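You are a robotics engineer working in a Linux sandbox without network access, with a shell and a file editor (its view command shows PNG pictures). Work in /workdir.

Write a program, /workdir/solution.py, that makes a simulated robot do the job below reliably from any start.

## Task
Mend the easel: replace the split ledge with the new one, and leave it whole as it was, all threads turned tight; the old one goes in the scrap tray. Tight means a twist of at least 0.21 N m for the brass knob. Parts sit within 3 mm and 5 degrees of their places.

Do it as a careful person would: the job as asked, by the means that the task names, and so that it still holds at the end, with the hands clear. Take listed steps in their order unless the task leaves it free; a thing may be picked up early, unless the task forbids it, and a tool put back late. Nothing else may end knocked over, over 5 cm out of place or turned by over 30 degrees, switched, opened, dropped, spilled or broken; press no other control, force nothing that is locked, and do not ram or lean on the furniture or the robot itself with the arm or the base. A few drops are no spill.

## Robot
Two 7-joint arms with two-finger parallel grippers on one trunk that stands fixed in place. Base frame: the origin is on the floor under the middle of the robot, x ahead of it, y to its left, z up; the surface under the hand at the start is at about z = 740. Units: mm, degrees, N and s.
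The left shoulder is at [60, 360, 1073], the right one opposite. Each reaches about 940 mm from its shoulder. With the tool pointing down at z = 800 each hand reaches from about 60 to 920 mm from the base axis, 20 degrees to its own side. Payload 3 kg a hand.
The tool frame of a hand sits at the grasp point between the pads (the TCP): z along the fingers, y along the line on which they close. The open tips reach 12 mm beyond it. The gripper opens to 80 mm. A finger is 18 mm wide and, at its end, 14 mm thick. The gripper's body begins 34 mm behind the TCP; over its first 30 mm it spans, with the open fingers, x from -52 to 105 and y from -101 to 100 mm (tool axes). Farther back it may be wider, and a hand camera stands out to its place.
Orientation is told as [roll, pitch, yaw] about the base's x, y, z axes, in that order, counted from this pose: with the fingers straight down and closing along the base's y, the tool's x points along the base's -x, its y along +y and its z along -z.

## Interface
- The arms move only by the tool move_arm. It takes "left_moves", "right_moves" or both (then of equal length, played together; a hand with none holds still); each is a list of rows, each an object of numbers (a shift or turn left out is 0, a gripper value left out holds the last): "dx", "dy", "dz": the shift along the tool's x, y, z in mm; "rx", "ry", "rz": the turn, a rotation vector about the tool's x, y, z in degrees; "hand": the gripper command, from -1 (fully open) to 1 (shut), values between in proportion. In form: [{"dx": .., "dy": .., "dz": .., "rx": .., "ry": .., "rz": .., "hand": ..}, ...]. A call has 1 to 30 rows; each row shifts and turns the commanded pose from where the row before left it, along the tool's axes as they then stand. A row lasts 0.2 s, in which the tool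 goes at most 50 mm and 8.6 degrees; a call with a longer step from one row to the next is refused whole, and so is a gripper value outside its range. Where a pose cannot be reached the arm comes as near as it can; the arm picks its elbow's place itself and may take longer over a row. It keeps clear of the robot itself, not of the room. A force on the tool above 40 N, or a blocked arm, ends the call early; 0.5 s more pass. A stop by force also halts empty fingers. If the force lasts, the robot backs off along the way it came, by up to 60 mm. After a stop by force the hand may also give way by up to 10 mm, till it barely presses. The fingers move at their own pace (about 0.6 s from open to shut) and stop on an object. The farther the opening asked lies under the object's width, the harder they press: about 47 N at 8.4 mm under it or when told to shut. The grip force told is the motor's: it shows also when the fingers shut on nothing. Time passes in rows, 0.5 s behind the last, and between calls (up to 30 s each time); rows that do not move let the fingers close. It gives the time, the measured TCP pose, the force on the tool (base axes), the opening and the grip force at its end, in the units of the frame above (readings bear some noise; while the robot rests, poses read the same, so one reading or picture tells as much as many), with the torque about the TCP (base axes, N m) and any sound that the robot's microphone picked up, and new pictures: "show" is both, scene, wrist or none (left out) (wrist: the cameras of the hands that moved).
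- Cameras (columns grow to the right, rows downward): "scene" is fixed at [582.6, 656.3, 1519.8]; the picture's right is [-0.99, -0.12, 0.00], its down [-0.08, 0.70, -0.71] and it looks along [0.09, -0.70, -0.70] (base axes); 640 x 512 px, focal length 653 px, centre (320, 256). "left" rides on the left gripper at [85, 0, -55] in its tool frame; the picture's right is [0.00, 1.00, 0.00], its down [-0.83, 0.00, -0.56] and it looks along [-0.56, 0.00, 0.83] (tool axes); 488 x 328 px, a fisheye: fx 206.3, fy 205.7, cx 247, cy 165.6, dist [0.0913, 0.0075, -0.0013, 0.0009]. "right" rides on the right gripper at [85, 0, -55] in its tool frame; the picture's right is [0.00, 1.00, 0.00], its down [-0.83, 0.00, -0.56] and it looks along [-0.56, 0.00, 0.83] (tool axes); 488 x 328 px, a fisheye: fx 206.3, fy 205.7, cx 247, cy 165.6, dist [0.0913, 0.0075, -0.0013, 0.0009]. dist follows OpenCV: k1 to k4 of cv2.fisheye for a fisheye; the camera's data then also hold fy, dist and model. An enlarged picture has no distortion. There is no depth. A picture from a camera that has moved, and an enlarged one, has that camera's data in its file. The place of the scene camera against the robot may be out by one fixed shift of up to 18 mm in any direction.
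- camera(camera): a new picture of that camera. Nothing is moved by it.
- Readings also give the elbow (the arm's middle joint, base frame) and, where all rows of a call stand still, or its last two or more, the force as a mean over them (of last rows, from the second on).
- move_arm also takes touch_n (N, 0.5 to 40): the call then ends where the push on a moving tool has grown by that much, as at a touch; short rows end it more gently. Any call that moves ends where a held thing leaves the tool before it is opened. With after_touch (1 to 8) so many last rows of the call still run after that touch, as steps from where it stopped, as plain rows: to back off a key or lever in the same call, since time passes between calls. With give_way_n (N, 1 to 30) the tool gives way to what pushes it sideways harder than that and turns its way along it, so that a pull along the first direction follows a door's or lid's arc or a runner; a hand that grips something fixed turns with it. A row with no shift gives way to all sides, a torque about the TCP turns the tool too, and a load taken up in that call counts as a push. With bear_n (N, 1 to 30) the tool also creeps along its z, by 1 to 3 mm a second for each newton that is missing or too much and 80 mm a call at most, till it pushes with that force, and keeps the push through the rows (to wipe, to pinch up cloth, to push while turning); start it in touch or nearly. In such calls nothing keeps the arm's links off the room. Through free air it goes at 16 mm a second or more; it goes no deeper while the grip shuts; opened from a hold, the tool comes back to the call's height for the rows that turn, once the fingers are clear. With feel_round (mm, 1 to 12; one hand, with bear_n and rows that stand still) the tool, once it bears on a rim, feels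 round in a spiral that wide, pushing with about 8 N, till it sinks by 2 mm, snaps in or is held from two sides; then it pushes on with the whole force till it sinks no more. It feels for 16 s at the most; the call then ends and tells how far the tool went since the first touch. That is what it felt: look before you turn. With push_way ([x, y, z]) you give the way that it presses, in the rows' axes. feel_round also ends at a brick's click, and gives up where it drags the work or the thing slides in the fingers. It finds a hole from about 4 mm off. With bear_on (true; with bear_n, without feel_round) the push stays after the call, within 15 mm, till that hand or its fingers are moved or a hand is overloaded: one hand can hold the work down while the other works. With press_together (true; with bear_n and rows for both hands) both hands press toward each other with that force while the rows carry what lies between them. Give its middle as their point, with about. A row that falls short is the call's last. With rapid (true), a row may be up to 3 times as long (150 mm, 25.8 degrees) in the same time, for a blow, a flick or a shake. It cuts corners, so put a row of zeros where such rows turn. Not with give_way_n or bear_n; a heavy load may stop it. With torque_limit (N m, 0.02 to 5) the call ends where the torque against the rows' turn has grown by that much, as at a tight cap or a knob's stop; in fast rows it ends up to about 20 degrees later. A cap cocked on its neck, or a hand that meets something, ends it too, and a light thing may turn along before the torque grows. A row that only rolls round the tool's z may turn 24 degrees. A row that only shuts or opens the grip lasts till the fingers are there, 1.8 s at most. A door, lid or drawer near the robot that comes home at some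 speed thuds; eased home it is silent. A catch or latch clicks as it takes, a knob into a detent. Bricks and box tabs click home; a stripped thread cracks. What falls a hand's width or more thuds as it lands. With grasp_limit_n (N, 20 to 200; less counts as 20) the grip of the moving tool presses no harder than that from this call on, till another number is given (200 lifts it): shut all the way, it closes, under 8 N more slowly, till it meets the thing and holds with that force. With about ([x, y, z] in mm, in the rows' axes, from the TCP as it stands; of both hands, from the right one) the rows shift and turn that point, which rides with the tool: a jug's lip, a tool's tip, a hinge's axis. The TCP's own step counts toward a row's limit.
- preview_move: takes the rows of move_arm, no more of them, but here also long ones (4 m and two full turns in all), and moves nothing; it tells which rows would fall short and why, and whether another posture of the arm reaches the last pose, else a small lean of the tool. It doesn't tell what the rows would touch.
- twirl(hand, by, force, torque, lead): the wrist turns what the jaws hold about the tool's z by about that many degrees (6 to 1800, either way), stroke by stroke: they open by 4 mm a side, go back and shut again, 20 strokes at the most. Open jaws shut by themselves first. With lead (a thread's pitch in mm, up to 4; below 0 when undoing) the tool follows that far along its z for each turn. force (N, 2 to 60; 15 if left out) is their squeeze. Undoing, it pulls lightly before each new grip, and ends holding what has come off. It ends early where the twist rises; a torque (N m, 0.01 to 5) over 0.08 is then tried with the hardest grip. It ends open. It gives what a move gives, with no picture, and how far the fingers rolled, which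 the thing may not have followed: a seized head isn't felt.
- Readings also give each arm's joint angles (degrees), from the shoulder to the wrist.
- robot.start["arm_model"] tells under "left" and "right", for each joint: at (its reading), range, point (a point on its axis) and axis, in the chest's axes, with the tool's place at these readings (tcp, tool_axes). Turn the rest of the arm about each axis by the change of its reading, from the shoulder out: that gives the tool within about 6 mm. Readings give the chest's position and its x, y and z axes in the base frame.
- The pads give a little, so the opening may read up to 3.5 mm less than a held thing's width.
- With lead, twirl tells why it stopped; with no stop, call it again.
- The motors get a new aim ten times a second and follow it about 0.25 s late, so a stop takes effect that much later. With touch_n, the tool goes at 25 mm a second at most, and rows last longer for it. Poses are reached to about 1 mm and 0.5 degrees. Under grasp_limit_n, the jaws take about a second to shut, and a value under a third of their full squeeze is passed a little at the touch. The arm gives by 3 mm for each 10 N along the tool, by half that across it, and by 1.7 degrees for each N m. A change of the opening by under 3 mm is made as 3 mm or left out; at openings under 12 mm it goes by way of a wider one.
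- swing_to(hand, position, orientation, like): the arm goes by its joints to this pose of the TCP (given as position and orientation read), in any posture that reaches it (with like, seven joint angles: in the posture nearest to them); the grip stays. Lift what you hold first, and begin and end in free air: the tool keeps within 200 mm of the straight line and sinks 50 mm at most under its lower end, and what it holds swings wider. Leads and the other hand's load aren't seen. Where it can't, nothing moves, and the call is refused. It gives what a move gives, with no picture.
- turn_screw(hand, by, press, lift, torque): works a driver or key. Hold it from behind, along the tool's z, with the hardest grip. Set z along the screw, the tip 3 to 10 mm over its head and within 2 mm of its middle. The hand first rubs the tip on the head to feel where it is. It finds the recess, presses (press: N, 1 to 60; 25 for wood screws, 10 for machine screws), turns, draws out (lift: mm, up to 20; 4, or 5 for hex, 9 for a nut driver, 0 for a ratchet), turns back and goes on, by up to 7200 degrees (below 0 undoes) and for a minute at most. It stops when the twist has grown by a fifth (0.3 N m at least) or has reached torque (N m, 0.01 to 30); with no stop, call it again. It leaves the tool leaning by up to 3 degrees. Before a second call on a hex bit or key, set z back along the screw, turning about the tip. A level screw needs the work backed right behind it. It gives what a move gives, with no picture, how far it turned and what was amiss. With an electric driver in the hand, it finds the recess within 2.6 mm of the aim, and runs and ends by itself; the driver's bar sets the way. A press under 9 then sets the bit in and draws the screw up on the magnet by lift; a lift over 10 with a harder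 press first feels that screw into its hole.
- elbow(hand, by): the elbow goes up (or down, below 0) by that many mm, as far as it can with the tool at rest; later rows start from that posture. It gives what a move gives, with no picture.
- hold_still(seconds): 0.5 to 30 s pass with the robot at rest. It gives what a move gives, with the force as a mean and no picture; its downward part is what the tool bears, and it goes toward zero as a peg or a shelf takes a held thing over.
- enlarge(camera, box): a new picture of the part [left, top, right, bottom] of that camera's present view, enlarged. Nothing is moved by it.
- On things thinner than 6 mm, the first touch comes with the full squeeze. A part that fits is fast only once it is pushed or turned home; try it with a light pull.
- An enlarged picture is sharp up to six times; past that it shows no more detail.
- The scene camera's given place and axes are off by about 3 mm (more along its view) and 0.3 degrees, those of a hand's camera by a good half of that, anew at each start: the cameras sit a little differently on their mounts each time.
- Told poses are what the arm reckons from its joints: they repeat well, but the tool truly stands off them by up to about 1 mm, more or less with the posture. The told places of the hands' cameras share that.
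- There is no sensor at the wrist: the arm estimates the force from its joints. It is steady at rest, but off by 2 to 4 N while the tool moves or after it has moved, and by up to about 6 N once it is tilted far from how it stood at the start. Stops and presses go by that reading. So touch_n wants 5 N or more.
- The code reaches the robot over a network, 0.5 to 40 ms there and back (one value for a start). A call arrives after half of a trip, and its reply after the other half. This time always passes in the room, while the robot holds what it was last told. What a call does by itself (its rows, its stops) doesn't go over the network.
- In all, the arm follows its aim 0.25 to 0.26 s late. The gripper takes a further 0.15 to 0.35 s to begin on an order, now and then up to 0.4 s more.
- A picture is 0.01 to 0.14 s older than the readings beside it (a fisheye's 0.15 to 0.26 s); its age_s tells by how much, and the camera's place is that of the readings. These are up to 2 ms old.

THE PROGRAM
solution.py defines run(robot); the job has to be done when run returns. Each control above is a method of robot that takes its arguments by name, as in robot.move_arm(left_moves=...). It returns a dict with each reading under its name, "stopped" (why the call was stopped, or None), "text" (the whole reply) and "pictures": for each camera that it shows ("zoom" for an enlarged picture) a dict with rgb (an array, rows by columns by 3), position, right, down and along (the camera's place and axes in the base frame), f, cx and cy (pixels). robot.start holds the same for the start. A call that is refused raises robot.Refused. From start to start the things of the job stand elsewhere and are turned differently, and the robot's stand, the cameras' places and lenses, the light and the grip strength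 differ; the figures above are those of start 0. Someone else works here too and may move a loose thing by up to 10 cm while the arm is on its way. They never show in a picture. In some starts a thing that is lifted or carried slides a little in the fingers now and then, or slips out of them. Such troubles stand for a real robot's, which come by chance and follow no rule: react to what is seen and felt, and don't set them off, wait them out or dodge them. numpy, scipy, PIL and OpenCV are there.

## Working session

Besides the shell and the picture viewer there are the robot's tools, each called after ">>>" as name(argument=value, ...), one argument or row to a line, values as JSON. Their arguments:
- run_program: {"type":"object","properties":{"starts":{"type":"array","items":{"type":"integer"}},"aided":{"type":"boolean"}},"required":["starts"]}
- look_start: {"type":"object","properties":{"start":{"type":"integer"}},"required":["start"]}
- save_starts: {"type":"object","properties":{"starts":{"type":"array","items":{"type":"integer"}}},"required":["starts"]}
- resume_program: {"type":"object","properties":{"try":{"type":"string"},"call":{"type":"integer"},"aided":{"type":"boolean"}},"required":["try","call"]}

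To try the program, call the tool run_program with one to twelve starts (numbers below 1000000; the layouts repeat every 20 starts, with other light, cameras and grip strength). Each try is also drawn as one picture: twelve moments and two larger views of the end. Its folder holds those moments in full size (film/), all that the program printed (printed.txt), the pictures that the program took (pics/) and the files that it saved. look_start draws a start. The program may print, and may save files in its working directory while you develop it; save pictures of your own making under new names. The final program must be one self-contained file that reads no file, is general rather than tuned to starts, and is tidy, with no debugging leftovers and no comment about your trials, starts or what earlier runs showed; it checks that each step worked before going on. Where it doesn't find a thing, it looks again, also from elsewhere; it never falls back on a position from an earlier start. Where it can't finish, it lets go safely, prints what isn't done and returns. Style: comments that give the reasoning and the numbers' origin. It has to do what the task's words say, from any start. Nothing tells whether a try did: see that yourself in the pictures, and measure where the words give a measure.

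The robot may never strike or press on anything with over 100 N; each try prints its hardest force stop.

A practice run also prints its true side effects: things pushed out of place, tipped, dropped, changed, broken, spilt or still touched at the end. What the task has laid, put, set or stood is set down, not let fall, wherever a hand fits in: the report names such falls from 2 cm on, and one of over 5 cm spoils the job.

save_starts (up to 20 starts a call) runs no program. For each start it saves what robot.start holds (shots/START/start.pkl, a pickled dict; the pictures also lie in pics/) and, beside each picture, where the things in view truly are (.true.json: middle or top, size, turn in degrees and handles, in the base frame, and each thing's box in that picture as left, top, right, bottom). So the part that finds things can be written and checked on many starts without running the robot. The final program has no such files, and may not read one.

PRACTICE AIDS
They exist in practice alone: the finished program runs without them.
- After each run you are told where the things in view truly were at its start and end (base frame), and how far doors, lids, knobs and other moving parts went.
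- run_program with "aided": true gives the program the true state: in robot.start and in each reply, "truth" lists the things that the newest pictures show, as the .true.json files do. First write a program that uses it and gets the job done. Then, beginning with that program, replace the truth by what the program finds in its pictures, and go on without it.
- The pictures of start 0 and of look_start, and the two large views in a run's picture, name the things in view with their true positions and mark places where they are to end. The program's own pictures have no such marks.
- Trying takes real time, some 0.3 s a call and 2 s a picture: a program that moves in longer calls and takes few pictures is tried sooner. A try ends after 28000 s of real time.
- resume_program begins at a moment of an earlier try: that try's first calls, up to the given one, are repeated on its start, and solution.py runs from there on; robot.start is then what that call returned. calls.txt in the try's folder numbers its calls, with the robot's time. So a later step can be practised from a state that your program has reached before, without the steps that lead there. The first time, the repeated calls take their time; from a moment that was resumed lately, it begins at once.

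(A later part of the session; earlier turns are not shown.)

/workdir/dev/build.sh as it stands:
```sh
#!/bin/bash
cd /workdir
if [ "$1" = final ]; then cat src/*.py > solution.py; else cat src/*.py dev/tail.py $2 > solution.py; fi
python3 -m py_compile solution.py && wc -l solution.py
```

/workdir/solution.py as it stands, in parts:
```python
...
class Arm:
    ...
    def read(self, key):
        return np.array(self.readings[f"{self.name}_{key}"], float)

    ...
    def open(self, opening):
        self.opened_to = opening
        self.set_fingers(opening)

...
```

```bash
cd /workdir && dev/build.sh final && wc -l solution.py && python3 -c "import ast,sys;ast.parse(open('solution.py').read())" && awk 'length>120' solution.py | head && grep -n -i -E "open\(|pickle|debug|truth|start 0|trial|TODO|imwrite|\.save" solution.py | head -20
```

```text
1797 solution.py
1797 solution.py
624:    def open(self, opening):
1145:        arm.open(80)
1370:        arm.open(SHUT)
1378:        arm.open(80)
1411:        arm.open(grip.opening)
1529:        arm.open(part.grip.opening)
1557:        arm.open(knob.grip.opening)
1609:        arm.open(knob.grip.opening)
1746:                arm.open(knob.grip.opening)
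1754:                arm.open(arm.opened_to)
```

```bash
cd /workdir && sed -n 1,420p solution.py
```

```text
from contextlib import suppress
from functools import lru_cache
from itertools import product

import cv2
import numpy as np
from scipy.spatial.transform import Rotation

# ---------------------------------------------------------------------------
# Poses are 4x4 matrices in mm; angles are in degrees.
# ---------------------------------------------------------------------------


def pose(at=(0, 0, 0), yaw=0.0, turn=None):
    T = np.eye(4)
    T[:3, :3] = Rotation.from_rotvec([0, 0, yaw] if turn is None else turn, degrees=True).as_matrix()
    T[:3, 3] = at
    return T


def inv(T):
    out = np.eye(4)
    out[:3, :3] = T[:3, :3].T
    out[:3, 3] = -T[:3, :3].T @ T[:3, 3]
    return out


def apply(T, points):
    return np.asarray(points, float) @ T[:3, :3].T + T[:3, 3]


def turn_of(T):
    return Rotation.from_matrix(T[:3, :3]).as_rotvec(degrees=True)


def yaw_of(T):
    """Heading of a part, from its long (y) axis."""
    return np.degrees(np.arctan2(-T[0, 1], T[1, 1]))


def tilt_of(T):
    return np.degrees(np.arccos(np.clip(T[2, 2], -1, 1)))


def wrap(angle):
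    return (angle + 180) % 360 - 180


def shifted(T, by):
    return pose(by) @ T


def at_height(T, z):
    return shifted(T, (0, 0, z - T[2, 3]))


def upright(T):
    return pose(T[:3, 3], yaw_of(T))


def norm(v):
    return np.linalg.norm(v, axis=-1)


class Shape:
    """A solid of boxes (x0, x1, y0, y1, z0, z1) and upright posts (x, y, r, z0, z1).

    Holes are given like posts and only add their rims to the outline.
    """

    def __init__(self, boxes=(), posts=(), holes=(), spacing=2.0):
        self.boxes = np.array(boxes, float).reshape(-1, 3, 2)
        self.posts = np.array(posts, float).reshape(-1, 5)
        self.spacing = spacing
        points, tangents = [], []
        for box in self.boxes:
            for axis in range(3):
                a, b = [k for k in range(3) if k != axis]
                for i in range(2):
                    for j in range(2):
                        run = self._spread(*box[axis])
                        P = np.zeros((len(run), 3))
                        P[:, axis], P[:, a], P[:, b] = run, box[a, i], box[b, j]
                        # A crease has solid in one or three of the four quarters round it.
                        solid = sum(self.contains(P + 0.05 * (s * np.eye(3)[a] + t * np.eye(3)[b]))
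                                    for s in (-1, 1) for t in (-1, 1))
                        P = P[solid % 2 == 1]
                        points.append(P)
                        tangents.append(np.tile(np.eye(3)[axis], (len(P), 1)))
        for x, y, r, z0, z1 in [*self.posts, *holes]:
            angle = self._spread(0, 2 * np.pi * r, 0.75) / r
            c, s = np.cos(angle), np.sin(angle)
            for z in (z0, z1):
                points.append(np.c_[x + r * c, y + r * s, 0 * c + z])
                tangents.append(np.c_[-s, c, 0 * c])
        self.points, self.tangents = np.vstack(points), np.vstack(tangents)
        self.low, self.high = self.points.min(0), self.points.max(0)
        self.middle = (self.low + self.high) / 2
        self.blocks = [*self.boxes, *(np.array([(x - r, x + r), (y - r, y + r), (z0, z1)])
                                      for x, y, r, z0, z1 in self.posts)]

    def _spread(self, start, end, density=1.0):
        n = max(1, int((end - start) / (self.spacing * density)))
        return start + (np.arange(n) + 0.5) * (end - start) / n

    def lowest(self, T):
        return apply(T, self.points)[:, 2].min()

    def contains(self, P, depth=0.0):
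        """1 for the points that lie deeper than that in a box or post, else 0."""
        inside = np.zeros(len(P), bool)
        for box in self.boxes:
            inside |= ((P > box[:, 0] + depth) & (P < box[:, 1] - depth)).all(1)
        for x, y, r, z0, z1 in self.posts:
            inside |= (norm(P[:, :2] - (x, y)) < r - depth) & (P[:, 2] > z0 + depth) & (P[:, 2] < z1 - depth)
        return inside.astype(int)

    def distance(self, P):
        """Least distance from any of the points to the solid (0 inside)."""
        gaps = [norm(np.maximum(np.maximum(box[:, 0] - P, P - box[:, 1]), 0)).min() for box in self.boxes]
        for x, y, r, z0, z1 in self.posts:
            radial = np.maximum(norm(P[:, :2] - (x, y)) - r, 0)
            gaps.append(np.hypot(radial, np.maximum(np.maximum(z0 - P[:, 2], P[:, 2] - z1), 0)).min())
        return min(gaps)

    def hides(self, P, eye, margin):
        """Which of the points the solid, grown by the margin, hides from the eye."""
        ray = eye - P
        ray = np.where(np.abs(ray) < 1e-9, 1e-9, ray)
        hidden = np.zeros(len(P), bool)
        for box in self.boxes:
            t0, t1 = (box[:, 0] - margin - P) / ray, (box[:, 1] + margin - P) / ray
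            hidden |= np.maximum(np.minimum(t0, t1).max(1), 0) < np.minimum(np.maximum(t0, t1).min(1), 1)
        for x, y, r, z0, z1 in self.posts:
            offset = P[:, :2] - (x, y)
            a = (ray[:, :2] ** 2).sum(1)
            b = (offset * ray[:, :2]).sum(1)
            square = b * b - a * ((offset ** 2).sum(1) - (r + margin) ** 2)
            root = np.sqrt(np.maximum(square, 0))
            t0, t1 = (z0 - margin - P[:, 2]) / ray[:, 2], (z1 + margin - P[:, 2]) / ray[:, 2]
            enter = np.maximum(np.maximum((-b - root) / a, np.minimum(t0, t1)), 0)
            leave = np.minimum(np.minimum((-b + root) / a, np.maximum(t0, t1)), 1)
            hidden |= (square > 0) & (enter < leave)
        return hidden

    def outline(self, eye):
        """The edge points, with their directions, that an eye at this place sees."""
        points, tangents = [self.points], [self.tangents]
        for x, y, r, z0, z1 in self.posts:
            away = eye[:2] - (x, y)
            spread = np.arccos(min(r / max(norm(away), 1e-6), 1.0))
            z = self._spread(z0, z1, 0.75)
            for angle in np.arctan2(away[1], away[0]) + np.array([-spread, spread]):
                points.append(np.c_[0 * z + x + r * np.cos(angle), 0 * z + y + r * np.sin(angle), z])
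                tangents.append(np.tile([0.0, 0.0, 1.0], (len(z), 1)))
        points, tangents = np.vstack(points), np.vstack(tangents)
        seen = ~self.hides(points, eye, -0.05)
        return points[seen], tangents[seen]


def gap(bodies, others):
    """Least distance between two lists of (shape, pose), looked at up to 60 mm."""
    least = 60.0
    for a, A in bodies:
        for b, B in others:
            between = inv(B) @ A
            if norm(apply(between, a.middle) - b.middle) < (norm(a.high - a.low) + norm(b.high - b.low)) / 2 + least:
                least = min(least, b.distance(apply(between, a.points)), a.distance(apply(inv(between), b.points)))
    return least


def rise_to_clear(points, others, margin):
    """How far the points have to rise to pass over the (shape, pose) list by the margin."""
    rise = -np.inf
    for shape, T in others:
        local, up = apply(inv(T), points), np.where(np.abs(T[2, :3]) < 1e-9, 1e-9, T[2, :3])
        for block in shape.blocks:
            t0, t1 = (block[:, 0] - margin - local) / up, (block[:, 1] + margin - local) / up
            enter, leave = np.minimum(t0, t1).max(1), np.maximum(t0, t1).min(1)
            rise = max(rise, leave[enter < leave].max(initial=-np.inf))
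    return rise


# ---------------------------------------------------------------------------
# The parts, measured in enlarged pictures. Each has its origin on its
# underside, midway between the rods if it has holes for them; x points to the
# easel's back and y along it.
# ---------------------------------------------------------------------------
ROD_Y = 55.0
ROD_TOP, STUD_TOP = 171.0, 193.0
KNOB_Z = 184.0  # a knob that is screwed home; its thread takes 6 mm higher
BOARD_Z = 749.0  # the 9 mm work board on a table at about 740; felt more exactly later


def both(make):
    return [make(side) for side in (-1, 1)]


def span(side, near, far):
    return sorted((side * near, side * far))


# The foot's edges are rounded, so its outline lies a little inside its 110 x 170 x 16.
FOOT = Shape(boxes=[(-59.7, 49.7, -84.7, 84.7, 0.5, 15.7)] + both(lambda s: (-32, 10, *span(s, 44, 66), 15.7, 36)),
             spacing=3.0)
# The rods are what parts are aimed at, so their outline is set closely, to weigh more in a fit.
RODS = Shape(posts=both(lambda s: (0, s * ROD_Y, 6, 36, 170.5)) + both(lambda s: (0, s * ROD_Y, 3, 172, 192.2)),
             spacing=0.8)
LEDGE = Shape(boxes=[(-35, 13, -80, 80, 0, 14), (-35, -30, -80, 80, 14, 22), (-9.5, -5, -40, 40, 14, 22)]
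              + both(lambda s: (-30, -12.2, *span(s, 62.2, 80), 14, 22)),
              holes=both(lambda s: (0, s * ROD_Y, 6.9, 0, 14)))
CANVAS = Shape(boxes=[(-8, 8, -60, 60, 0, 90)])
HOLDER = Shape(boxes=[(-35, 13, -72, 72, 0, 14), (-35, -30, -45, 45, -7, 0)],
               holes=both(lambda s: (0, s * ROD_Y, 6.9, 0, 14)))
CROWN = Shape(boxes=[(-12, 12, -72, 72, 0, 12)], holes=both(lambda s: (0, s * ROD_Y, 3.75, 0, 12)))
KNOB = Shape(posts=[(0, 0, 8, 0, 12), (0, 0, 13.8, 12, 22), (0, 0, 0.1, 24.9, 25)], spacing=1.2)  # neck, head, dome
TRAY = Shape(boxes=[(-60, 60, -115, 115, 0, 3)] + both(lambda s: (*span(s, 57, 60), -115, 115, 3, 28))
             + both(lambda s: (-57, 57, *span(s, 112, 115), 3, 28)), spacing=4.0)
LEAFLET = Shape(boxes=[(0, 1, -210, 210, 0, 297)], spacing=8.0)  # A3; it leans back by 30 degrees
BEND = Shape(posts=[(0, 0, 130, -270, -170)], spacing=6.0)  # of the wrist, in the tool frame; it may stand to any side
LITTER = Shape(boxes=[(0, 1200, -800, 800, 0, 28)], spacing=500.0)  # as high as the tray and any lying part


@lru_cache
def hand_shape(opening, leaning=False):
    """The gripper in its tool frame: from the data sheet, and from pictures for the fingers."""
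    half = opening / 2
    return Shape(boxes=[(-20, 20, -101, 100, -50, -34), (-32, 32, -101, 100, -100, -50),  # body
                        (-52, -30, -21, 21, -92, -45), (30, 70, -8, 8, -105, -60),  # back box, camera arm
                        (66, 105, -16, 16, -75, -36)]  # camera
                 + both(lambda s: (-9, 9, *span(s, half, half + 15), -10, 12))
                 + both(lambda s: (-11, 11, *span(s, half + 4, half + 28), -34, -10)),
                 posts=[(0, 0, 44, -260, -112), *(BEND.posts if leaning else [])], spacing=6.0)


def hand_at(T, opening):
    return hand_shape(opening, tilt_of(T) < 150), T


@lru_cache
def finger_shape(opening):
    """What of the gripper can hide things from its own camera."""
    return Shape(boxes=np.delete(hand_shape(opening).boxes, [3, 4], axis=0), spacing=50.0)


# ---------------------------------------------------------------------------
# Vision: a shape is found by laying its outline over the edges in pictures.
# ---------------------------------------------------------------------------


class View:
    """One picture with its camera, and the shapes that may stand in its way."""

    def __init__(self, picture, blockers=(), correction=np.eye(4)):
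        self.frame = np.eye(4)
        axes = np.column_stack([picture[k] for k in ("right", "down", "along")])
        self.frame[:3, :3] = Rotation.from_matrix(axes).as_matrix()
        self.frame[:3, 3] = picture["position"]
        self.frame = correction @ self.frame
        self.focal = np.array([picture["f"], picture.get("fy", picture["f"])])
        self.centre = np.array([picture["cx"], picture["cy"]])
        self.dist = picture["dist"] if picture.get("model") == "fisheye" else None
        self.rgb = np.asarray(picture["rgb"])
        self.size = np.array(self.rgb.shape[1::-1])
        self.blockers = list(blockers)
        self._edges = {}

    @property
    def eye(self):
        return self.frame[:3, 3]

    def project(self, points):
        """Pixel places, with pixel i reaching from i to i + 1."""
        local = (np.asarray(points, float) - self.eye) @ self.frame[:3, :3]
        if self.dist is None:
            return self.centre + self.focal * local[..., :2] / np.maximum(local[..., 2:], 1e-3)
        radius = np.maximum(norm(local[..., :2]), 1e-9)
        angle = np.minimum(np.arctan2(radius, local[..., 2]), 1.7)
        bent = angle * (1 + sum(k * angle ** (2 * i + 2) for i, k in enumerate(self.dist)))
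        return self.centre + self.focal * local[..., :2] * (bent / radius)[..., None]

    def scale(self, point):
        """Pixels to the mm at that point."""
        return self.focal[0] / norm(np.asarray(point) - self.eye)

    def shows(self, uv, border=3):
        return ((uv > border) & (uv < self.size - border)).all(-1)

    def free(self, points):
        seen = self.shows(self.project(points))
        for shape, T, margin in self.blockers:
            back = inv(T)
            seen &= ~shape.hides(apply(back, points), apply(back, self.eye), margin)
        return seen

    @staticmethod
    def sample(image, uv):
        flat = (uv.reshape(-1, 2) - 0.5).astype(np.float32)
        count = len(flat)
        flat = np.pad(flat, ((0, -count % 1024), (0, 0))).reshape(-1, 1024, 2)
        values = cv2.remap(image, flat, None, cv2.INTER_LINEAR, borderMode=cv2.BORDER_CONSTANT)
        return values.reshape(flat.size // 2, -1)[:count].reshape(*uv.shape[:-1], -1)

    def tints(self, points):
        """Colour without brightness, as log red/green and log green/blue; not a number at hidden points."""
        r, g, b = np.log(self.sample(cv2.blur(self.rgb, (3, 3)), self.project(points)) + 20.0).T
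        return np.where(self.free(points)[:, None], np.c_[r - g, g - b], np.nan)

    def edges(self, blur):
        """The colour gradient's tensor (xx, xy, yy), in units of the picture's grain."""
        blur = round(max(blur, 1.0) * 2) / 2
        if blur not in self._edges:
            # Logarithms make an edge as strong in the shade as in the light. Differences of
            # colour count double: they tell materials apart, and shadows hardly have any.
            r, g, b = cv2.split(np.log(cv2.GaussianBlur(self.rgb.astype(np.float32), (0, 0), blur) + 20))
            channels = cv2.merge([(r + g + b) / 3, 1.4 * (r - g), 1.4 * (g - b)])
            dx = cv2.Sobel(channels, cv2.CV_32F, 1, 0)
            dy = cv2.Sobel(channels, cv2.CV_32F, 0, 1)
            tensor = cv2.merge([(dx * dx).sum(2), (dx * dy).sum(2), (dy * dy).sum(2)])
            self._edges[blur] = tensor / max(np.median(tensor[..., 0] + tensor[..., 2]), 1e-6)
        return self._edges[blur]

    def across(self, uv, normal, blur):
        """Strength of the edge at uv across the normal, and that of a line crossing it."""
        xx, xy, yy = np.moveaxis(self.sample(self.edges(blur), uv), -1, 0)
        nx, ny = normal[..., 0], normal[..., 1]
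        square = np.maximum(xx * nx * nx + 2 * xy * nx * ny + yy * ny * ny, 0)
        return np.sqrt(square), np.sqrt(np.maximum(xx + yy - square, 0))

    def normals(self, points, tangents):
        uv = self.project(points)
        along = self.project(points + 0.3 * tangents) - uv
        along /= np.maximum(norm(along), 1e-9)[..., None]
        return uv, along[..., ::-1] * (-1, 1)

    def outline(self, model, T, blocked=True):
        """Visible edge points of the model (shapes with their poses in it), in the base frame."""
        placed = [(shape, T @ offset) for shape, offset in model]
        points, tangents = [], []
        for shape, at in placed:
            P, D = shape.outline(apply(inv(at), self.eye))
            P, D = apply(at, P), D @ at[:3, :3].T
            # An edge that runs almost toward the camera has no direction in the picture.
            sight = P - self.eye
            seen = np.abs((sight * D).sum(1)) < 0.97 * norm(sight)
            if blocked:
                seen &= self.free(P)
            for other, there in placed:
                if there is not at:
                    seen &= ~other.hides(apply(inv(there), P), apply(inv(there), self.eye), -0.05)
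            points.append(P[seen])
            tangents.append(D[seen])
        return np.vstack(points), np.vstack(tangents)

    def in_sight(self, model, T):
        """Whether enough of the model's outline shows for a fit to count; a few edges fit anywhere."""
        return len(self.outline(model, T)[0]) > 0.4 * len(self.outline(model, T, blocked=False)[0])


def alone(shape):
    return [(shape, np.eye(4))]


def edge_marks(view, points, tangents, reach):
    """For each outline point, where the likeliest edge within reach (mm) crosses its normal."""
    uv, normal = view.normals(points, tangents)
    pixels = np.maximum(reach * view.focal[0] / norm(points - view.eye), 2.0)
    steps = np.linspace(-1, 1, 21)
    line = uv[:, None] + (pixels[:, None] * steps)[..., None] * normal[:, None]
    strength, crossing = view.across(line, normal[:, None], min(np.median(pixels) / 5, 2.0))
    peak = (strength[:, 1:-1] >= strength[:, :-2]) & (strength[:, 1:-1] > strength[:, 2:])
    clean = np.maximum(strength - 2 * crossing, 0)[:, 1:-1] * peak
    best = np.argmax(np.sqrt(clean) * np.exp(-steps[1:-1] ** 2), axis=1)
    row = np.arange(len(points))
    before, top, after = (strength[row, best + k] for k in range(3))
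    fraction = np.clip(0.5 * (before - after) / np.minimum(before - 2 * top + after, -1e-6), -0.5, 0.5)
    offset = pixels * (steps[best + 1] + fraction * (steps[1] - steps[0]))
    weight = np.clip((clean[row, best] - 1.5) / 5, 0, 1)
    return uv + offset[:, None] * normal, normal, weight


def residuals(model, T, views, reach):
    """The visible outline points, each with the way across its edge, its distance from it (mm) and its weight."""
    found = [(np.zeros((0, 3)), np.zeros((0, 3)), np.zeros(0), np.zeros(0))]
    for view in views:
        points, tangents = view.outline(model, T)
        if len(points):
            marks, normal, weight = edge_marks(view, points, tangents, reach)
            uv = view.project(points)
            scale = view.focal[0] / norm(points - view.eye)
            slope = np.column_stack([((view.project(points + 0.1 * axis) - uv) * normal).sum(1) / 0.1
                                     for axis in np.eye(3)]) / scale[:, None]
            found.append((points, slope, ((marks - uv) * normal).sum(1) / scale, weight))
    return [np.concatenate(column) for column in zip(*found)]


def on_edge(error, weight, reach):
    return (weight > 0.05) & (np.abs(error) < 0.6 * reach)


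def refine(model, T, views, freedom, reaches=(3.0, 2.0, 1.3, 0.9, 0.9)):
    """Least-squares fit of the model's pose to the edges near its outline.

    freedom: 6 x n, the allowed motions (shift, turn) about the model's origin, in base axes.
    Returns the pose and the share of the outline that lies on an edge.
    """
    share = 0.0
    for reach in reaches:
        points, slope, error, weight = residuals(model, T, views, reach)
        if len(points) < 12:
            return T, 0.0
        A = np.hstack([slope, np.radians(np.cross(points - T[:3, 3], slope))]) @ freedom
        step = np.zeros(A.shape[1])
        for width in reach * np.array([1.0, 0.6, 0.4, 0.3, 0.3]):
            w = weight / (1 + ((error - A @ step) / width) ** 2) ** 2
            step = np.linalg.solve(A.T @ (A * w[:, None]) + 0.3 * np.eye(len(step)), A.T @ (w * error))
        motion = freedom @ step
        T = pose(T[:3, 3] + motion[:3], turn=motion[3:]) @ shifted(T, -T[:3, 3])
        share = np.mean(on_edge(error - A @ step, weight, reach))
    return T, share
```

```bash
cd /workdir && sed -n 420,900p solution.py
```

```text
    return T, share


def end_share(model, T, view, reach=0.9):
    """That share among the edges which fix the model along its length; the plain share, if few of them show."""
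    _, slope, error, weight = residuals(model, T, [view], reach)
    hits = on_edge(error, weight, reach)
    ends = np.abs(slope @ T[:3, 1]) > np.abs(slope @ T[:3, 0])
    return (hits[ends].sum() + 12 * hits.mean()) / (ends.sum() + 12)


FREE = np.eye(6)
UPRIGHT = FREE[:, [0, 1, 2, 5]]
SLIDING = FREE[:, [0, 1, 5]]
SHIFTING = FREE[:, [0, 1, 2]]


def search(model, start, views, reach, turns, cell=2.0, keep=5):
    """The best few poses of the model within reach (mm) of the start, at any of the turns.

    Each picture is mapped onto level planes at the heights of the model's level edges. Sliding
    the model over the table then only slides its edges in those maps, which is quick to try.
    """
    bins = 16
    corners = np.vstack([apply(start @ offset, shape.points) for shape, offset in model])
    slide = int(np.ceil(reach / cell))
    half = slide + int(norm(corners[:, :2] - start[:2, 3]).max() / cell) + 2
    ticks = cell * np.arange(-half, half + 1)
    grid = np.stack(np.meshgrid(start[0, 3] + ticks, start[1, 3] + ticks, [0.0], indexing="ij"), -1)[:, :, 0]
    maps = {}

    def edge_map(view, level):
        if (view, level) not in maps:
            plane = grid + (0, 0, level * cell)
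            uv = view.project(plane)
            du, dv = view.project(plane + (1, 0, 0)) - uv, view.project(plane + (0, 1, 0)) - uv
            xx, xy, yy = np.moveaxis(view.sample(view.edges(0.4 * cell * view.scale(start[:3, 3])), uv), -1, 0)
            layers = []
            for angle in np.arange(bins) * np.pi / bins:
                tx, ty = np.moveaxis((np.cos(angle) * du + np.sin(angle) * dv).astype(np.float32), -1, 0)
                along = np.maximum((xx * tx * tx + 2 * xy * tx * ty + yy * ty * ty) / (tx * tx + ty * ty + 1e-9), 0)
                clean = np.sqrt(np.maximum(xx + yy - along, 0)) - 3 * np.sqrt(along)
                layers.append(cv2.GaussianBlur(np.sqrt(np.clip((clean - 1.5) / 10, 0, 1)), (0, 0), 0.7))
            # Clutter has edges every way; only what stands out from that counts.
            free = view.free(plane.reshape(-1, 3)).reshape(plane.shape[:2])
            maps[view, level] = (np.array(layers) - np.mean(layers, axis=0)) * free
        return maps[view, level]

    poses = [pose(start[:3, 3], turn) @ shifted(start, -start[:3, 3]) for turn in turns]
    scores = np.zeros((len(poses), 2 * slide + 1, 2 * slide + 1), np.float32)
    for score, T in zip(scores, poses):
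        sums, counts = np.zeros((2, *score.shape), np.float32), np.zeros((2, 1, 1))
        for view in views:
            points, tangents = view.outline(model, T, blocked=False)
            level = np.flatnonzero(np.abs(tangents[:, 2]) < 0.5)
            for k in level[::max(1, len(level) // 200)]:
                i, j = np.round((points[k, :2] - start[:2, 3]) / cell).astype(int) + half - slide
                way = round(np.arctan2(tangents[k, 1], tangents[k, 0]) * bins / np.pi) % bins
                end = int(abs(tangents[k] @ T[:3, 0]) > 0.7)
                sums[end] += edge_map(view, round(points[k, 2] / cell))[way, i:i + len(score), j:j + len(score)]
                counts[end] += 1
        # Any straight edge suits a bar's sides, so the worse of sides and ends counts most.
        mean = sums.sum(0) / max(counts.sum(), 1)
        score += mean + 2 * ((sums + 4 * mean) / (counts + 4)).min(0)
    found = []
    for _ in range(keep):
        k, i, j = np.unravel_index(np.argmax(scores), scores.shape)
        found.append(shifted(poses[k], (cell * (i - slide), cell * (j - slide), 0)))
        near = np.abs(wrap(np.array(turns) - turns[k])) < 12
        scores[near, max(i - 2, 0):i + 3, max(j - 2, 0):j + 3] = -np.inf
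    return found


# ---------------------------------------------------------------------------
# An arm with its camera.
# ---------------------------------------------------------------------------
DOWN = np.diag([-1.0, 1.0, -1.0, 1.0])  # the tool frame at roll = pitch = yaw = 0
TIP = 12.0  # the fingers reach this far beyond the TCP
WRIST = pose((0, 0, -200))  # in the tool frame
TOUCH_N = 6.0  # just above the 2 to 4 N by which the force reading is off in motion
PASS_OVER = 22.0  # room kept when passing over things
OVERLAP = 60.0  # into the other arm's half: past the far rod, and yet clear of that arm at rest
FOLDED, REACH = 290.0, 797.0  # from the shoulder, seen from above, with the tool down at working height


class Setback(Exception):
    """A step went wrong in a way that another try may mend."""


def path(start, target, count, spin=0.0):
    """Poses on the straight line; spin is a turn about the vertical, which may go the long way round."""
    rest = turn_of(pose(yaw=-spin) @ target @ inv(start))
    centred = shifted(start, -start[:3, 3])
    return [pose(start[:3, 3] + t * (target - start)[:3, 3], t * spin) @ pose(turn=t * rest) @ centred
            for t in np.linspace(0, 1, count + 1)]


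def rows_along(start, target, pace, spin=0.0):
    """The rows for that line: pace mm to the row, and just under the 8.6 degrees that a row may turn."""
    turn = abs(spin) + norm(turn_of(pose(yaw=-spin) @ target @ inv(start)))
    poses = path(start, target, int(max(norm((target - start)[:3, 3]) / pace, turn / 8)) + 1, spin)
    steps = [inv(a) @ b for a, b in zip(poses, poses[1:])]
    return [dict(zip(("dx", "dy", "dz", "rx", "ry", "rz"), map(float, [*T[:3, 3], *turn_of(T)]))) for T in steps]


class Arm:
    def __init__(self, robot, name, readings):
        self.robot, self.name, self.readings = robot, name, readings
        self.side = 1 if name == "left" else -1
        model = robot.start["arm_model"][name]
        self.shoulder = np.array(model["point"][0][:2])
        self.mid_roll = np.mean(model["range"][6])
        self.lens_pose = self.pose
        self.lens = View(robot.start["pictures"][name], [(finger_shape(self.opening), self.pose, 1.5)])
        self.camera_error = np.eye(4)  # in the tool frame
        self.calibrated = False
        self.load, self.opened_to = None, self.opening
        self.midline = 0.0  # the y that parts the arms' halves of the board

    def read(self, key):
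        return np.array(self.readings[f"{self.name}_{key}"], float)

    @property
    def pose(self):
        turn = Rotation.from_euler("xyz", self.read("orientation"), degrees=True).as_rotvec(degrees=True)
        return pose(self.read("position"), turn=turn) @ DOWN

    @property
    def opening(self):
        return max(round(float(self.read("gripper_width"))), 0)

    @property
    def laden(self):
        """Whether the easel hangs on the hand: it pulls with some 12 N, a single part with 1 N."""
        return self.read("ft_force")[2] < -6.5

    @property
    def roll_now(self):
        return self.read("joint angles")[6] - self.mid_roll

    def call(self, control, **arguments):
        """Runs a control, and tells why it stopped, if it did."""
        try:
            reply = getattr(self.robot, control)(**arguments)
        except self.robot.Refused as refusal:
            raise Setback(f"the {self.name} arm refused {control}: {refusal}")
        self.readings.update(reply)
        return reply["stopped"] or ""

    def play(self, rows, **options):
        """Plays the rows. Tells whether they ended at a touch; any other stop is a setback."""
        stop = ""
        for first in range(0, len(rows), 30):
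            stop = self.call("move_arm", **{f"{self.name}_moves": rows[first:first + 30]}, **options)
            if stop:
                break
        part = self.load
        if part and ("left the tool" in stop or self.opening < part.grip.width - 6):
            self.load, part.pose = None, self.pose @ part.in_hand
            part.lose()
            raise Setback(f"the {part.name} slipped out of the fingers")
        if stop and not ("touch_n" in options and "force" in stop):
            raise Setback(f"the {self.name} arm stopped: {stop}")
        return bool(stop)

    def move(self, target, spin=0.0, pace=30.0, via=None, **options):
        """Straight to the target, or by way of one other pose.

        The rows start from the measured pose, so that the arm's lag doesn't add up.
        """
        if via is None:
            rows = rows_along(self.pose, target, pace, spin)
        else:
            rows = rows_along(self.pose, via, pace) + rows_along(via, target, pace)
        # A last row of rest: pictures are up to 0.26 s older than the readings.
        touched = self.play(rows + [{}], **options)
        if not touched and norm((self.pose - target)[:3, 3]) > 12:
            raise Setback(f"the {self.name} arm fell short of its aim")
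        return touched

    def rise(self, by, **options):
        return self.move(shifted(self.pose, (0, 0, by)), **options)

    def feel_to(self, target, pace=2.0):
        """Lines up, then goes up or down to the target unless something is in the way; returns the height left.

        A touch counts when it comes twice at one place, since the force reading alone can trip one.
        """
        stopped_at = None
        for _ in range(6):
            if not self.move(target, pace=pace, via=at_height(target, self.pose[2, 3]), touch_n=TOUCH_N):
                break
            if stopped_at is not None and norm(self.pose[:3, 3] - stopped_at) < 1.5:
                break
            stopped_at = self.pose[:3, 3]
        return abs(self.pose[2, 3] - target[2, 3])

    def roll(self, by, pace=15.0, **options):
        count = int(abs(by) / pace) + 1
        self.play([{"rz": by / count}] * count + [{}, {}], **options)

    def set_fingers(self, opening):
        self.play([{"hand": 1 - opening / 40}])

    def open(self, opening):
        self.opened_to = opening
        self.set_fingers(opening)

    def roll_at(self, target):
        """How far from the middle of its range the last joint would stand at the target.

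        With the tool down, that joint follows the hand's yaw less its bearing from the shoulder.
        """
        def twist(T):
            away = T[:2, 3] - self.shoulder
            return yaw_of(T) - np.degrees(np.arctan2(away[1], away[0]))
        return wrap(self.roll_now + self.side * (twist(target) - twist(self.pose)))

    def spin_to(self, target):
        """The turn about the vertical that takes the hand to the target within the last joint's range."""
        short = wrap(yaw_of(target) - yaw_of(self.pose))
        return short + 360 * round((self.side * (self.roll_at(target) - self.roll_now) - short) / 360)

    def trespasses(self, T):
        return self.side * (self.midline - T[1, 3]) > OVERLAP

    def within_reach(self, T):
        """The nearest pose where the arm is neither folded up nor stretched, nor on the other's side."""
        y = self.midline - self.side * OVERLAP if self.trespasses(T) else T[1, 3]
        away = np.array([max(T[0, 3], 280), y]) - self.shoulder
        xy = self.shoulder + away * np.clip(norm(away), FOLDED + 5, REACH - 10) / norm(away)
        return shifted(T, (*(xy - T[:2, 3]), 0))

    def suits(self, T):
        """In reach, and short of the ends of the last joint's 164 degrees each way, near which the tool strays.

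        The fingers mustn't point away from the shoulder either: the wrist would straighten, and flip.
        """
        away = (T @ WRIST)[:2, 3] - self.shoulder
        return FOLDED < norm(away) < REACH and abs(self.roll_at(T)) < 148 and T[:2, 2] @ away < 0.2 * norm(away)

    def bodies(self, T):
        """The hand, and what it holds, with the tool at T."""
        held = [(self.load.shape, T @ self.load.in_hand)] if self.load else []
        return [hand_at(T, self.opening)] + held

    def clear_height(self, T, obstacles):
        """The lowest height of the TCP at which it passes over the obstacles at that place."""
        bodies = self.bodies(T)
        if self.load:  # it has to keep 8 mm clear even if it slides down to the fingers' tips
            sag = max(self.load.depth + 8 - PASS_OVER, 0)
            bodies.append((self.load.shape, shifted(T @ self.load.in_hand, (0, 0, -sag))))
        points = np.vstack([apply(at, shape.points) for shape, at in bodies])
        return T[2, 3] + rise_to_clear(points, obstacles, PASS_OVER)

    def travel(self, target, obstacles):
        """Up, across, and down to the target, or to as near above it as leaves room."""
        start, spin = self.pose, self.spin_to(target)
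        count = int(max(norm((target - start)[:2, 3]) / 20, abs(spin) / 10)) + 1
        poses = path(start, target, count, spin)
        needs = np.array([self.clear_height(T, obstacles) for T in poses])
        end, cuts = max(target[2, 3], needs[-1]), [0, count]
        high = np.flatnonzero(needs > needs.min() + 30)
        if self.load and len(high):  # it might fall, so it goes high only for the stretch that needs it
            cuts = sorted({0, max(high[0] - 1, 0), min(high[-1] + 1, count), count})
        for a, b in zip(cuts, cuts[1:]):
            level = max(needs[a:b + 1].max(), min(start[2, 3], end))
            if self.pose[2, 3] < level - 2 or a > 0:
                self.move(at_height(poses[a], level))
            if not self.load:
                level = max(level, end)
            self.move(at_height(poses[b], level), spin * (b - a) / count)
        if abs(level - end) > 2:
            self.move(at_height(target, end))

    def look(self, points, blockers=(), at_load=False):
        """An enlarged picture that takes in these points."""
        H = self.pose
        uv = np.clip(self.lens.project(apply(self.lens_pose @ inv(H), points)), 0, self.lens.size)
        middle = (uv.min(0) + uv.max(0)) / 2
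        # It is sharp up to six times (a box of 82 px), and gets stretched beyond 80 degrees (290 px).
        # Its corners have to stay within the fisheye's round field.
        half = np.clip((uv.max(0) - uv.min(0)).max() / 2 + 6, 41, 145)
        room = np.array([np.sqrt(245 ** 2 - self.lens.centre[1] ** 2), self.lens.size[1] / 2 - 2]) - half
        middle = self.lens.centre + np.clip(middle - self.lens.centre, -room, room)
        self.call("enlarge", camera=self.name, box=[int(v) for v in (*(middle - half), *(middle + half))])
        blockers = [(finger_shape(self.opening), H), *blockers, *([] if at_load else self.bodies(H)[1:])]
        return View(self.readings["pictures"]["zoom"], [(shape, T, 1.5) for shape, T in blockers],
                    H @ self.camera_error @ inv(H))


# ---------------------------------------------------------------------------
# The job.
# ---------------------------------------------------------------------------
ON_EASEL, LOOSE, HELD, LOST = "on the easel", "loose", "held", "lost"
TIGHT = 0.21  # N m, as the task says
# The least share of an outline that has to lie on edges. Chance gives about 0.2, a clear true match 0.7.
SURE = 0.5
FAIR = 0.37  # where many of the edges are wood on wood: in a ledge, or between seated parts
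FAINT = 0.25  # for the whole easel, which has still more such edges, and so many that chance counts less
LIKELY = 0.2  # from afar, for a closer look
IN_PLACE = 2.5  # the task's 3 mm, less the error of measuring
TRIES = 12  # at each step; a fallen part may take several
STROKE = 180.0  # of the wrist at a knob, well within the last joint's range
LEAST_ROOM = 1.5  # round the hand, as the arm reaches a pose only to about 1 mm
NUDGES = [(0, 0), (1, 0), (-1, 0), (0, 1), (0, -1)]  # for the same reason
BOARD = np.array([(-310, -480), (230, 480)])  # from the easel: our part of the table; other work and walls lie beyond
RIGHT_PARK = (40, -220)  # from the easel: behind the tray
OVER_LIP = (0, 0, 20)  # from the canvas's seat: 12 mm clear of the ledge's lip
IN_FRONT = (-140, 0, 20)  # and from there, till the hand's body, 101 mm to a side, is clear of the rods
SHUT = 4  # the opening of fingers that feel or push
LIGHT_GRIP = 24.0  # 3 mm under a knob's width across its flats: about a third of the full squeeze


class GiveUp(Exception):
    pass


class Grip:
    """A way to hold a part: the tool's pose in its frame, and the width that the fingers close on.

    It takes the part as it lies in `lie`, and lays it down as in `then`. Without these, it is for the upright part.
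    """

    def __init__(self, tool, width, room=18, lie=None, then=None):
        self.pose, self.width, self.opening, self.lie, self.then = tool, width, width + room, lie, then
        self.tips = lie is not None and lie[2, :3] @ then[2, :3] < 0.9
        self.failures = 0

    def hand(self, at):
        return hand_at(at @ self.pose, self.opening)


def grips_across(x, ys, z, width, side=1):
    """Each hand starts with its camera on its own side, where its last joint is near mid range."""
    return [Grip(pose((x, side * y, z), side * yaw) @ DOWN, width) for y in ys for yaw in (-90, 90)]


def ledge_grips(side):
    """By front lip and rib; where the hand has no room for that, lengthwise by an end block."""
    ends = [Grip(pose((-17, y, 27), yaw) @ DOWN, 18, room=12) for y in (-71, 71) for yaw in (0, 180)]
    return grips_across(-20, (8, -28, 28), 27, 30, side) + ends


def knob_grips(side):
    return [Grip(pose((0, 0, 19), side * yaw) @ DOWN, 28) for yaw in range(-90, 270, 45)]


def lying(shape, turned):
    """The pose of the shape, so turned, on the ground with its middle over the origin."""
    return shifted(turned, (*-apply(turned, shape.middle)[:2], -shape.lowest(turned)))


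def fallen_grips(shape, turn, tippings=(), y=0.0):
    """Grips for the shape as it lies after that turn: some that tip it, then upright ones that only carry it.

    A tipping (y, z, way, lean, last lean) has the hand's back toward +y or -y, and leans the hand toward its back,
    about the line on which the fingers close. Over the board it may lean by 46 degrees that way, and
    by 20 toward its camera; the fingers' corners then reach 15 mm below the TCP.
    """
    lie, grips = lying(shape, pose(turn=turn)), []
    carrying = [(y, max(apply(lie, shape.points)[:, 2].max() - 14, 13.5), way, 0, 0) for way in (-1, 1)]
    pads = np.mgrid[-9:10:2, -40:41, -10:13:2].reshape(3, -1).T
    for y, z, way, lean, last_lean in [*tippings, *carrying]:
        tool = inv(lie) @ pose((0, y, z), 90 * way) @ pose(turn=(0, lean, 0)) @ DOWN
        across = pads[shape.contains(apply(tool, pads)) > 0, 1]
        then = lying(shape, pose(turn=(0, last_lean - lean, 0)) @ pose(yaw=-90 * way) @ lie)
        centred = tool @ pose((0, (across.min() + across.max()) / 2, 0))
        grips.append(Grip(centred, int(np.ptp(across)) + 1, lie=lie, then=then))
    return grips


def fallen_bar_grips(shape):
    """A bar on its side or back is stood on end, and from there laid down upright.

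    It is held so near its end that this stays clear of the gripper's body.
    """
    (width, length, height), grips = shape.high - shape.low, []
    for turn, top in (90, width), (180, height), (270, width):
        tippings = [(end * (length / 2 - 22), max(top - 14, 16.5), end, 45, -45) for end in (-1, 1)]
        grips += fallen_grips(shape, (0, turn, 0), tippings)
    for end in -1, 1:
        grips += fallen_grips(shape, (90 * end, 0, 0), [(end * (height / 2 - 16.5), length - 22, end, -45, 45)])
    return grips


def fallen_knob_grips():
    """It may lie on head and neck, on the head's rim or on the dome, and rights itself from within 30 degrees."""
    grips = []
    for tilt in 62, 90, 180:
        y, lean = -4.5 * np.sin(np.radians(tilt)), max(46 - tilt, -20)  # the head's middle is 4.5 mm off the knob's
        grips += fallen_grips(KNOB, (tilt, 0, 0), [(y, 16.5, 1, lean, 46), (y, 16.5, -1, 46, lean)], y)
    # On its dome, it can be taken from any side.
    return grips + [Grip(pose(yaw=yaw) @ grip.pose, grip.width, lie=grip.lie, then=grip.then @ pose(yaw=-yaw))
                    for yaw in (45, 90, 135) for grip in grips if tilt_of(grip.lie) > 170]


class Part:
    """A part, what is believed of it, and how it is handled.

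    seat: its place on the easel. grips: the first is for work at the easel. park: where it is
    best laid meanwhile, from the easel. rest: how it lies upright on a level top. sweep: the turn
    about the vertical after which its outline is the same.
    """

    def __init__(self, name, shape, seat, grips, park=(-120, 200), rest=np.eye(4), sweep=360):
        self.name, self.shape, self.seat, self.grips = name, shape, pose(seat), grips
        self.park, self.rest, self.sweep = park, rest, sweep
        self.model, self.least_share = alone(shape), FAIR if shape is LEDGE else SURE
        self.place, self.pose, self.grip, self.in_hand = ON_EASEL, None, grips[0], None
        self.fallen, self.misses = False, 0
        self.firm_strokes = 0  # of a knob: how many in a row have found it tight

    @property
    def lies(self):
        """The ways in which it may now lie."""
        others = {id(grip.lie): grip.lie for grip in self.grips if grip.lie is not None and self.fallen}
        return [self.rest, *others.values()]

    @property
    def depth(self):
        """How far it reaches in between the fingers that hold it."""
        return TIP - apply(self.in_hand, self.shape.points)[:, 2].min()

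    def lose(self):
        self.place, self.fallen = LOST, True

    def forget_failures(self):
        for grip in self.grips:
            grip.failures = 0

    def grips_at(self, T):
        lie = max(self.lies, key=lambda lie: lie[2, :3] @ T[2, :3])
        return [grip for grip in self.grips if grip.lie is (None if lie is self.rest else lie)]

    def laid(self):
        """How it is to be laid down from the present grip."""
        return self.rest if self.grip.then is None else self.grip.then

    def search(self, at, views, reach, keep=5):
        """Poses worth fitting, on a level top round that point. A bar only lands on end if it fell so."""
        found = []
        for lie in self.lies:
            if self.shape is KNOB or abs(lie[2, 1]) < 0.5 or lie[2, 1] * self.pose[2, 1] > 0.7:
                half = self.sweep / 2 if lie is self.rest else 180
                found += search(self.model, shifted(lie, at), views, reach, np.arange(-half, half, 4), keep=keep)
        return found

    def hooked(self):
        """Poses on the easel of a bar that one stud has caught: its other end lies on the other stud, or hangs."""
        if self.shape in (KNOB, CANVAS):
            return []
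        return [pose((0, side * ROD_Y, ROD_TOP), yaw) @ pose(turn=(-side * rise, roll, 0)) @ pose((0, -side * ROD_Y, 0))
                for side, yaw, rise, roll in product((1, -1), range(-24, 25, 8), (14, 6, -7, -20), (0, -15))]

    def freedom(self, wanted):
        """A knob is too stubby to show a small lean."""
        return UPRIGHT if self.shape is KNOB else wanted

    def shows(self, T, share, view):
        """Whether a fit is truly the part. A bar's long edges fit anywhere along it, so its ends count apart."""
        return share > self.least_share and end_share(self.model, T, view) > FAIR


def around(model, T, margin):
    """Points that a picture has to take in to show the model with a margin."""
    points = np.vstack([apply(T @ offset, shape.points[::5]) for shape, offset in model])
    return np.vstack([points + step for step in margin * np.vstack([np.eye(3)[:2], -np.eye(3)[:2]])])


def best(fits):
    return max(fits, key=lambda fit: fit[1])


def bettered(fit, others):
    """The fit where the thing was expected stands, unless another is better by more than chance."""
    other = best(others)
    return other if other[1] > fit[1] + 0.03 else fit


def ranked(fits):
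```

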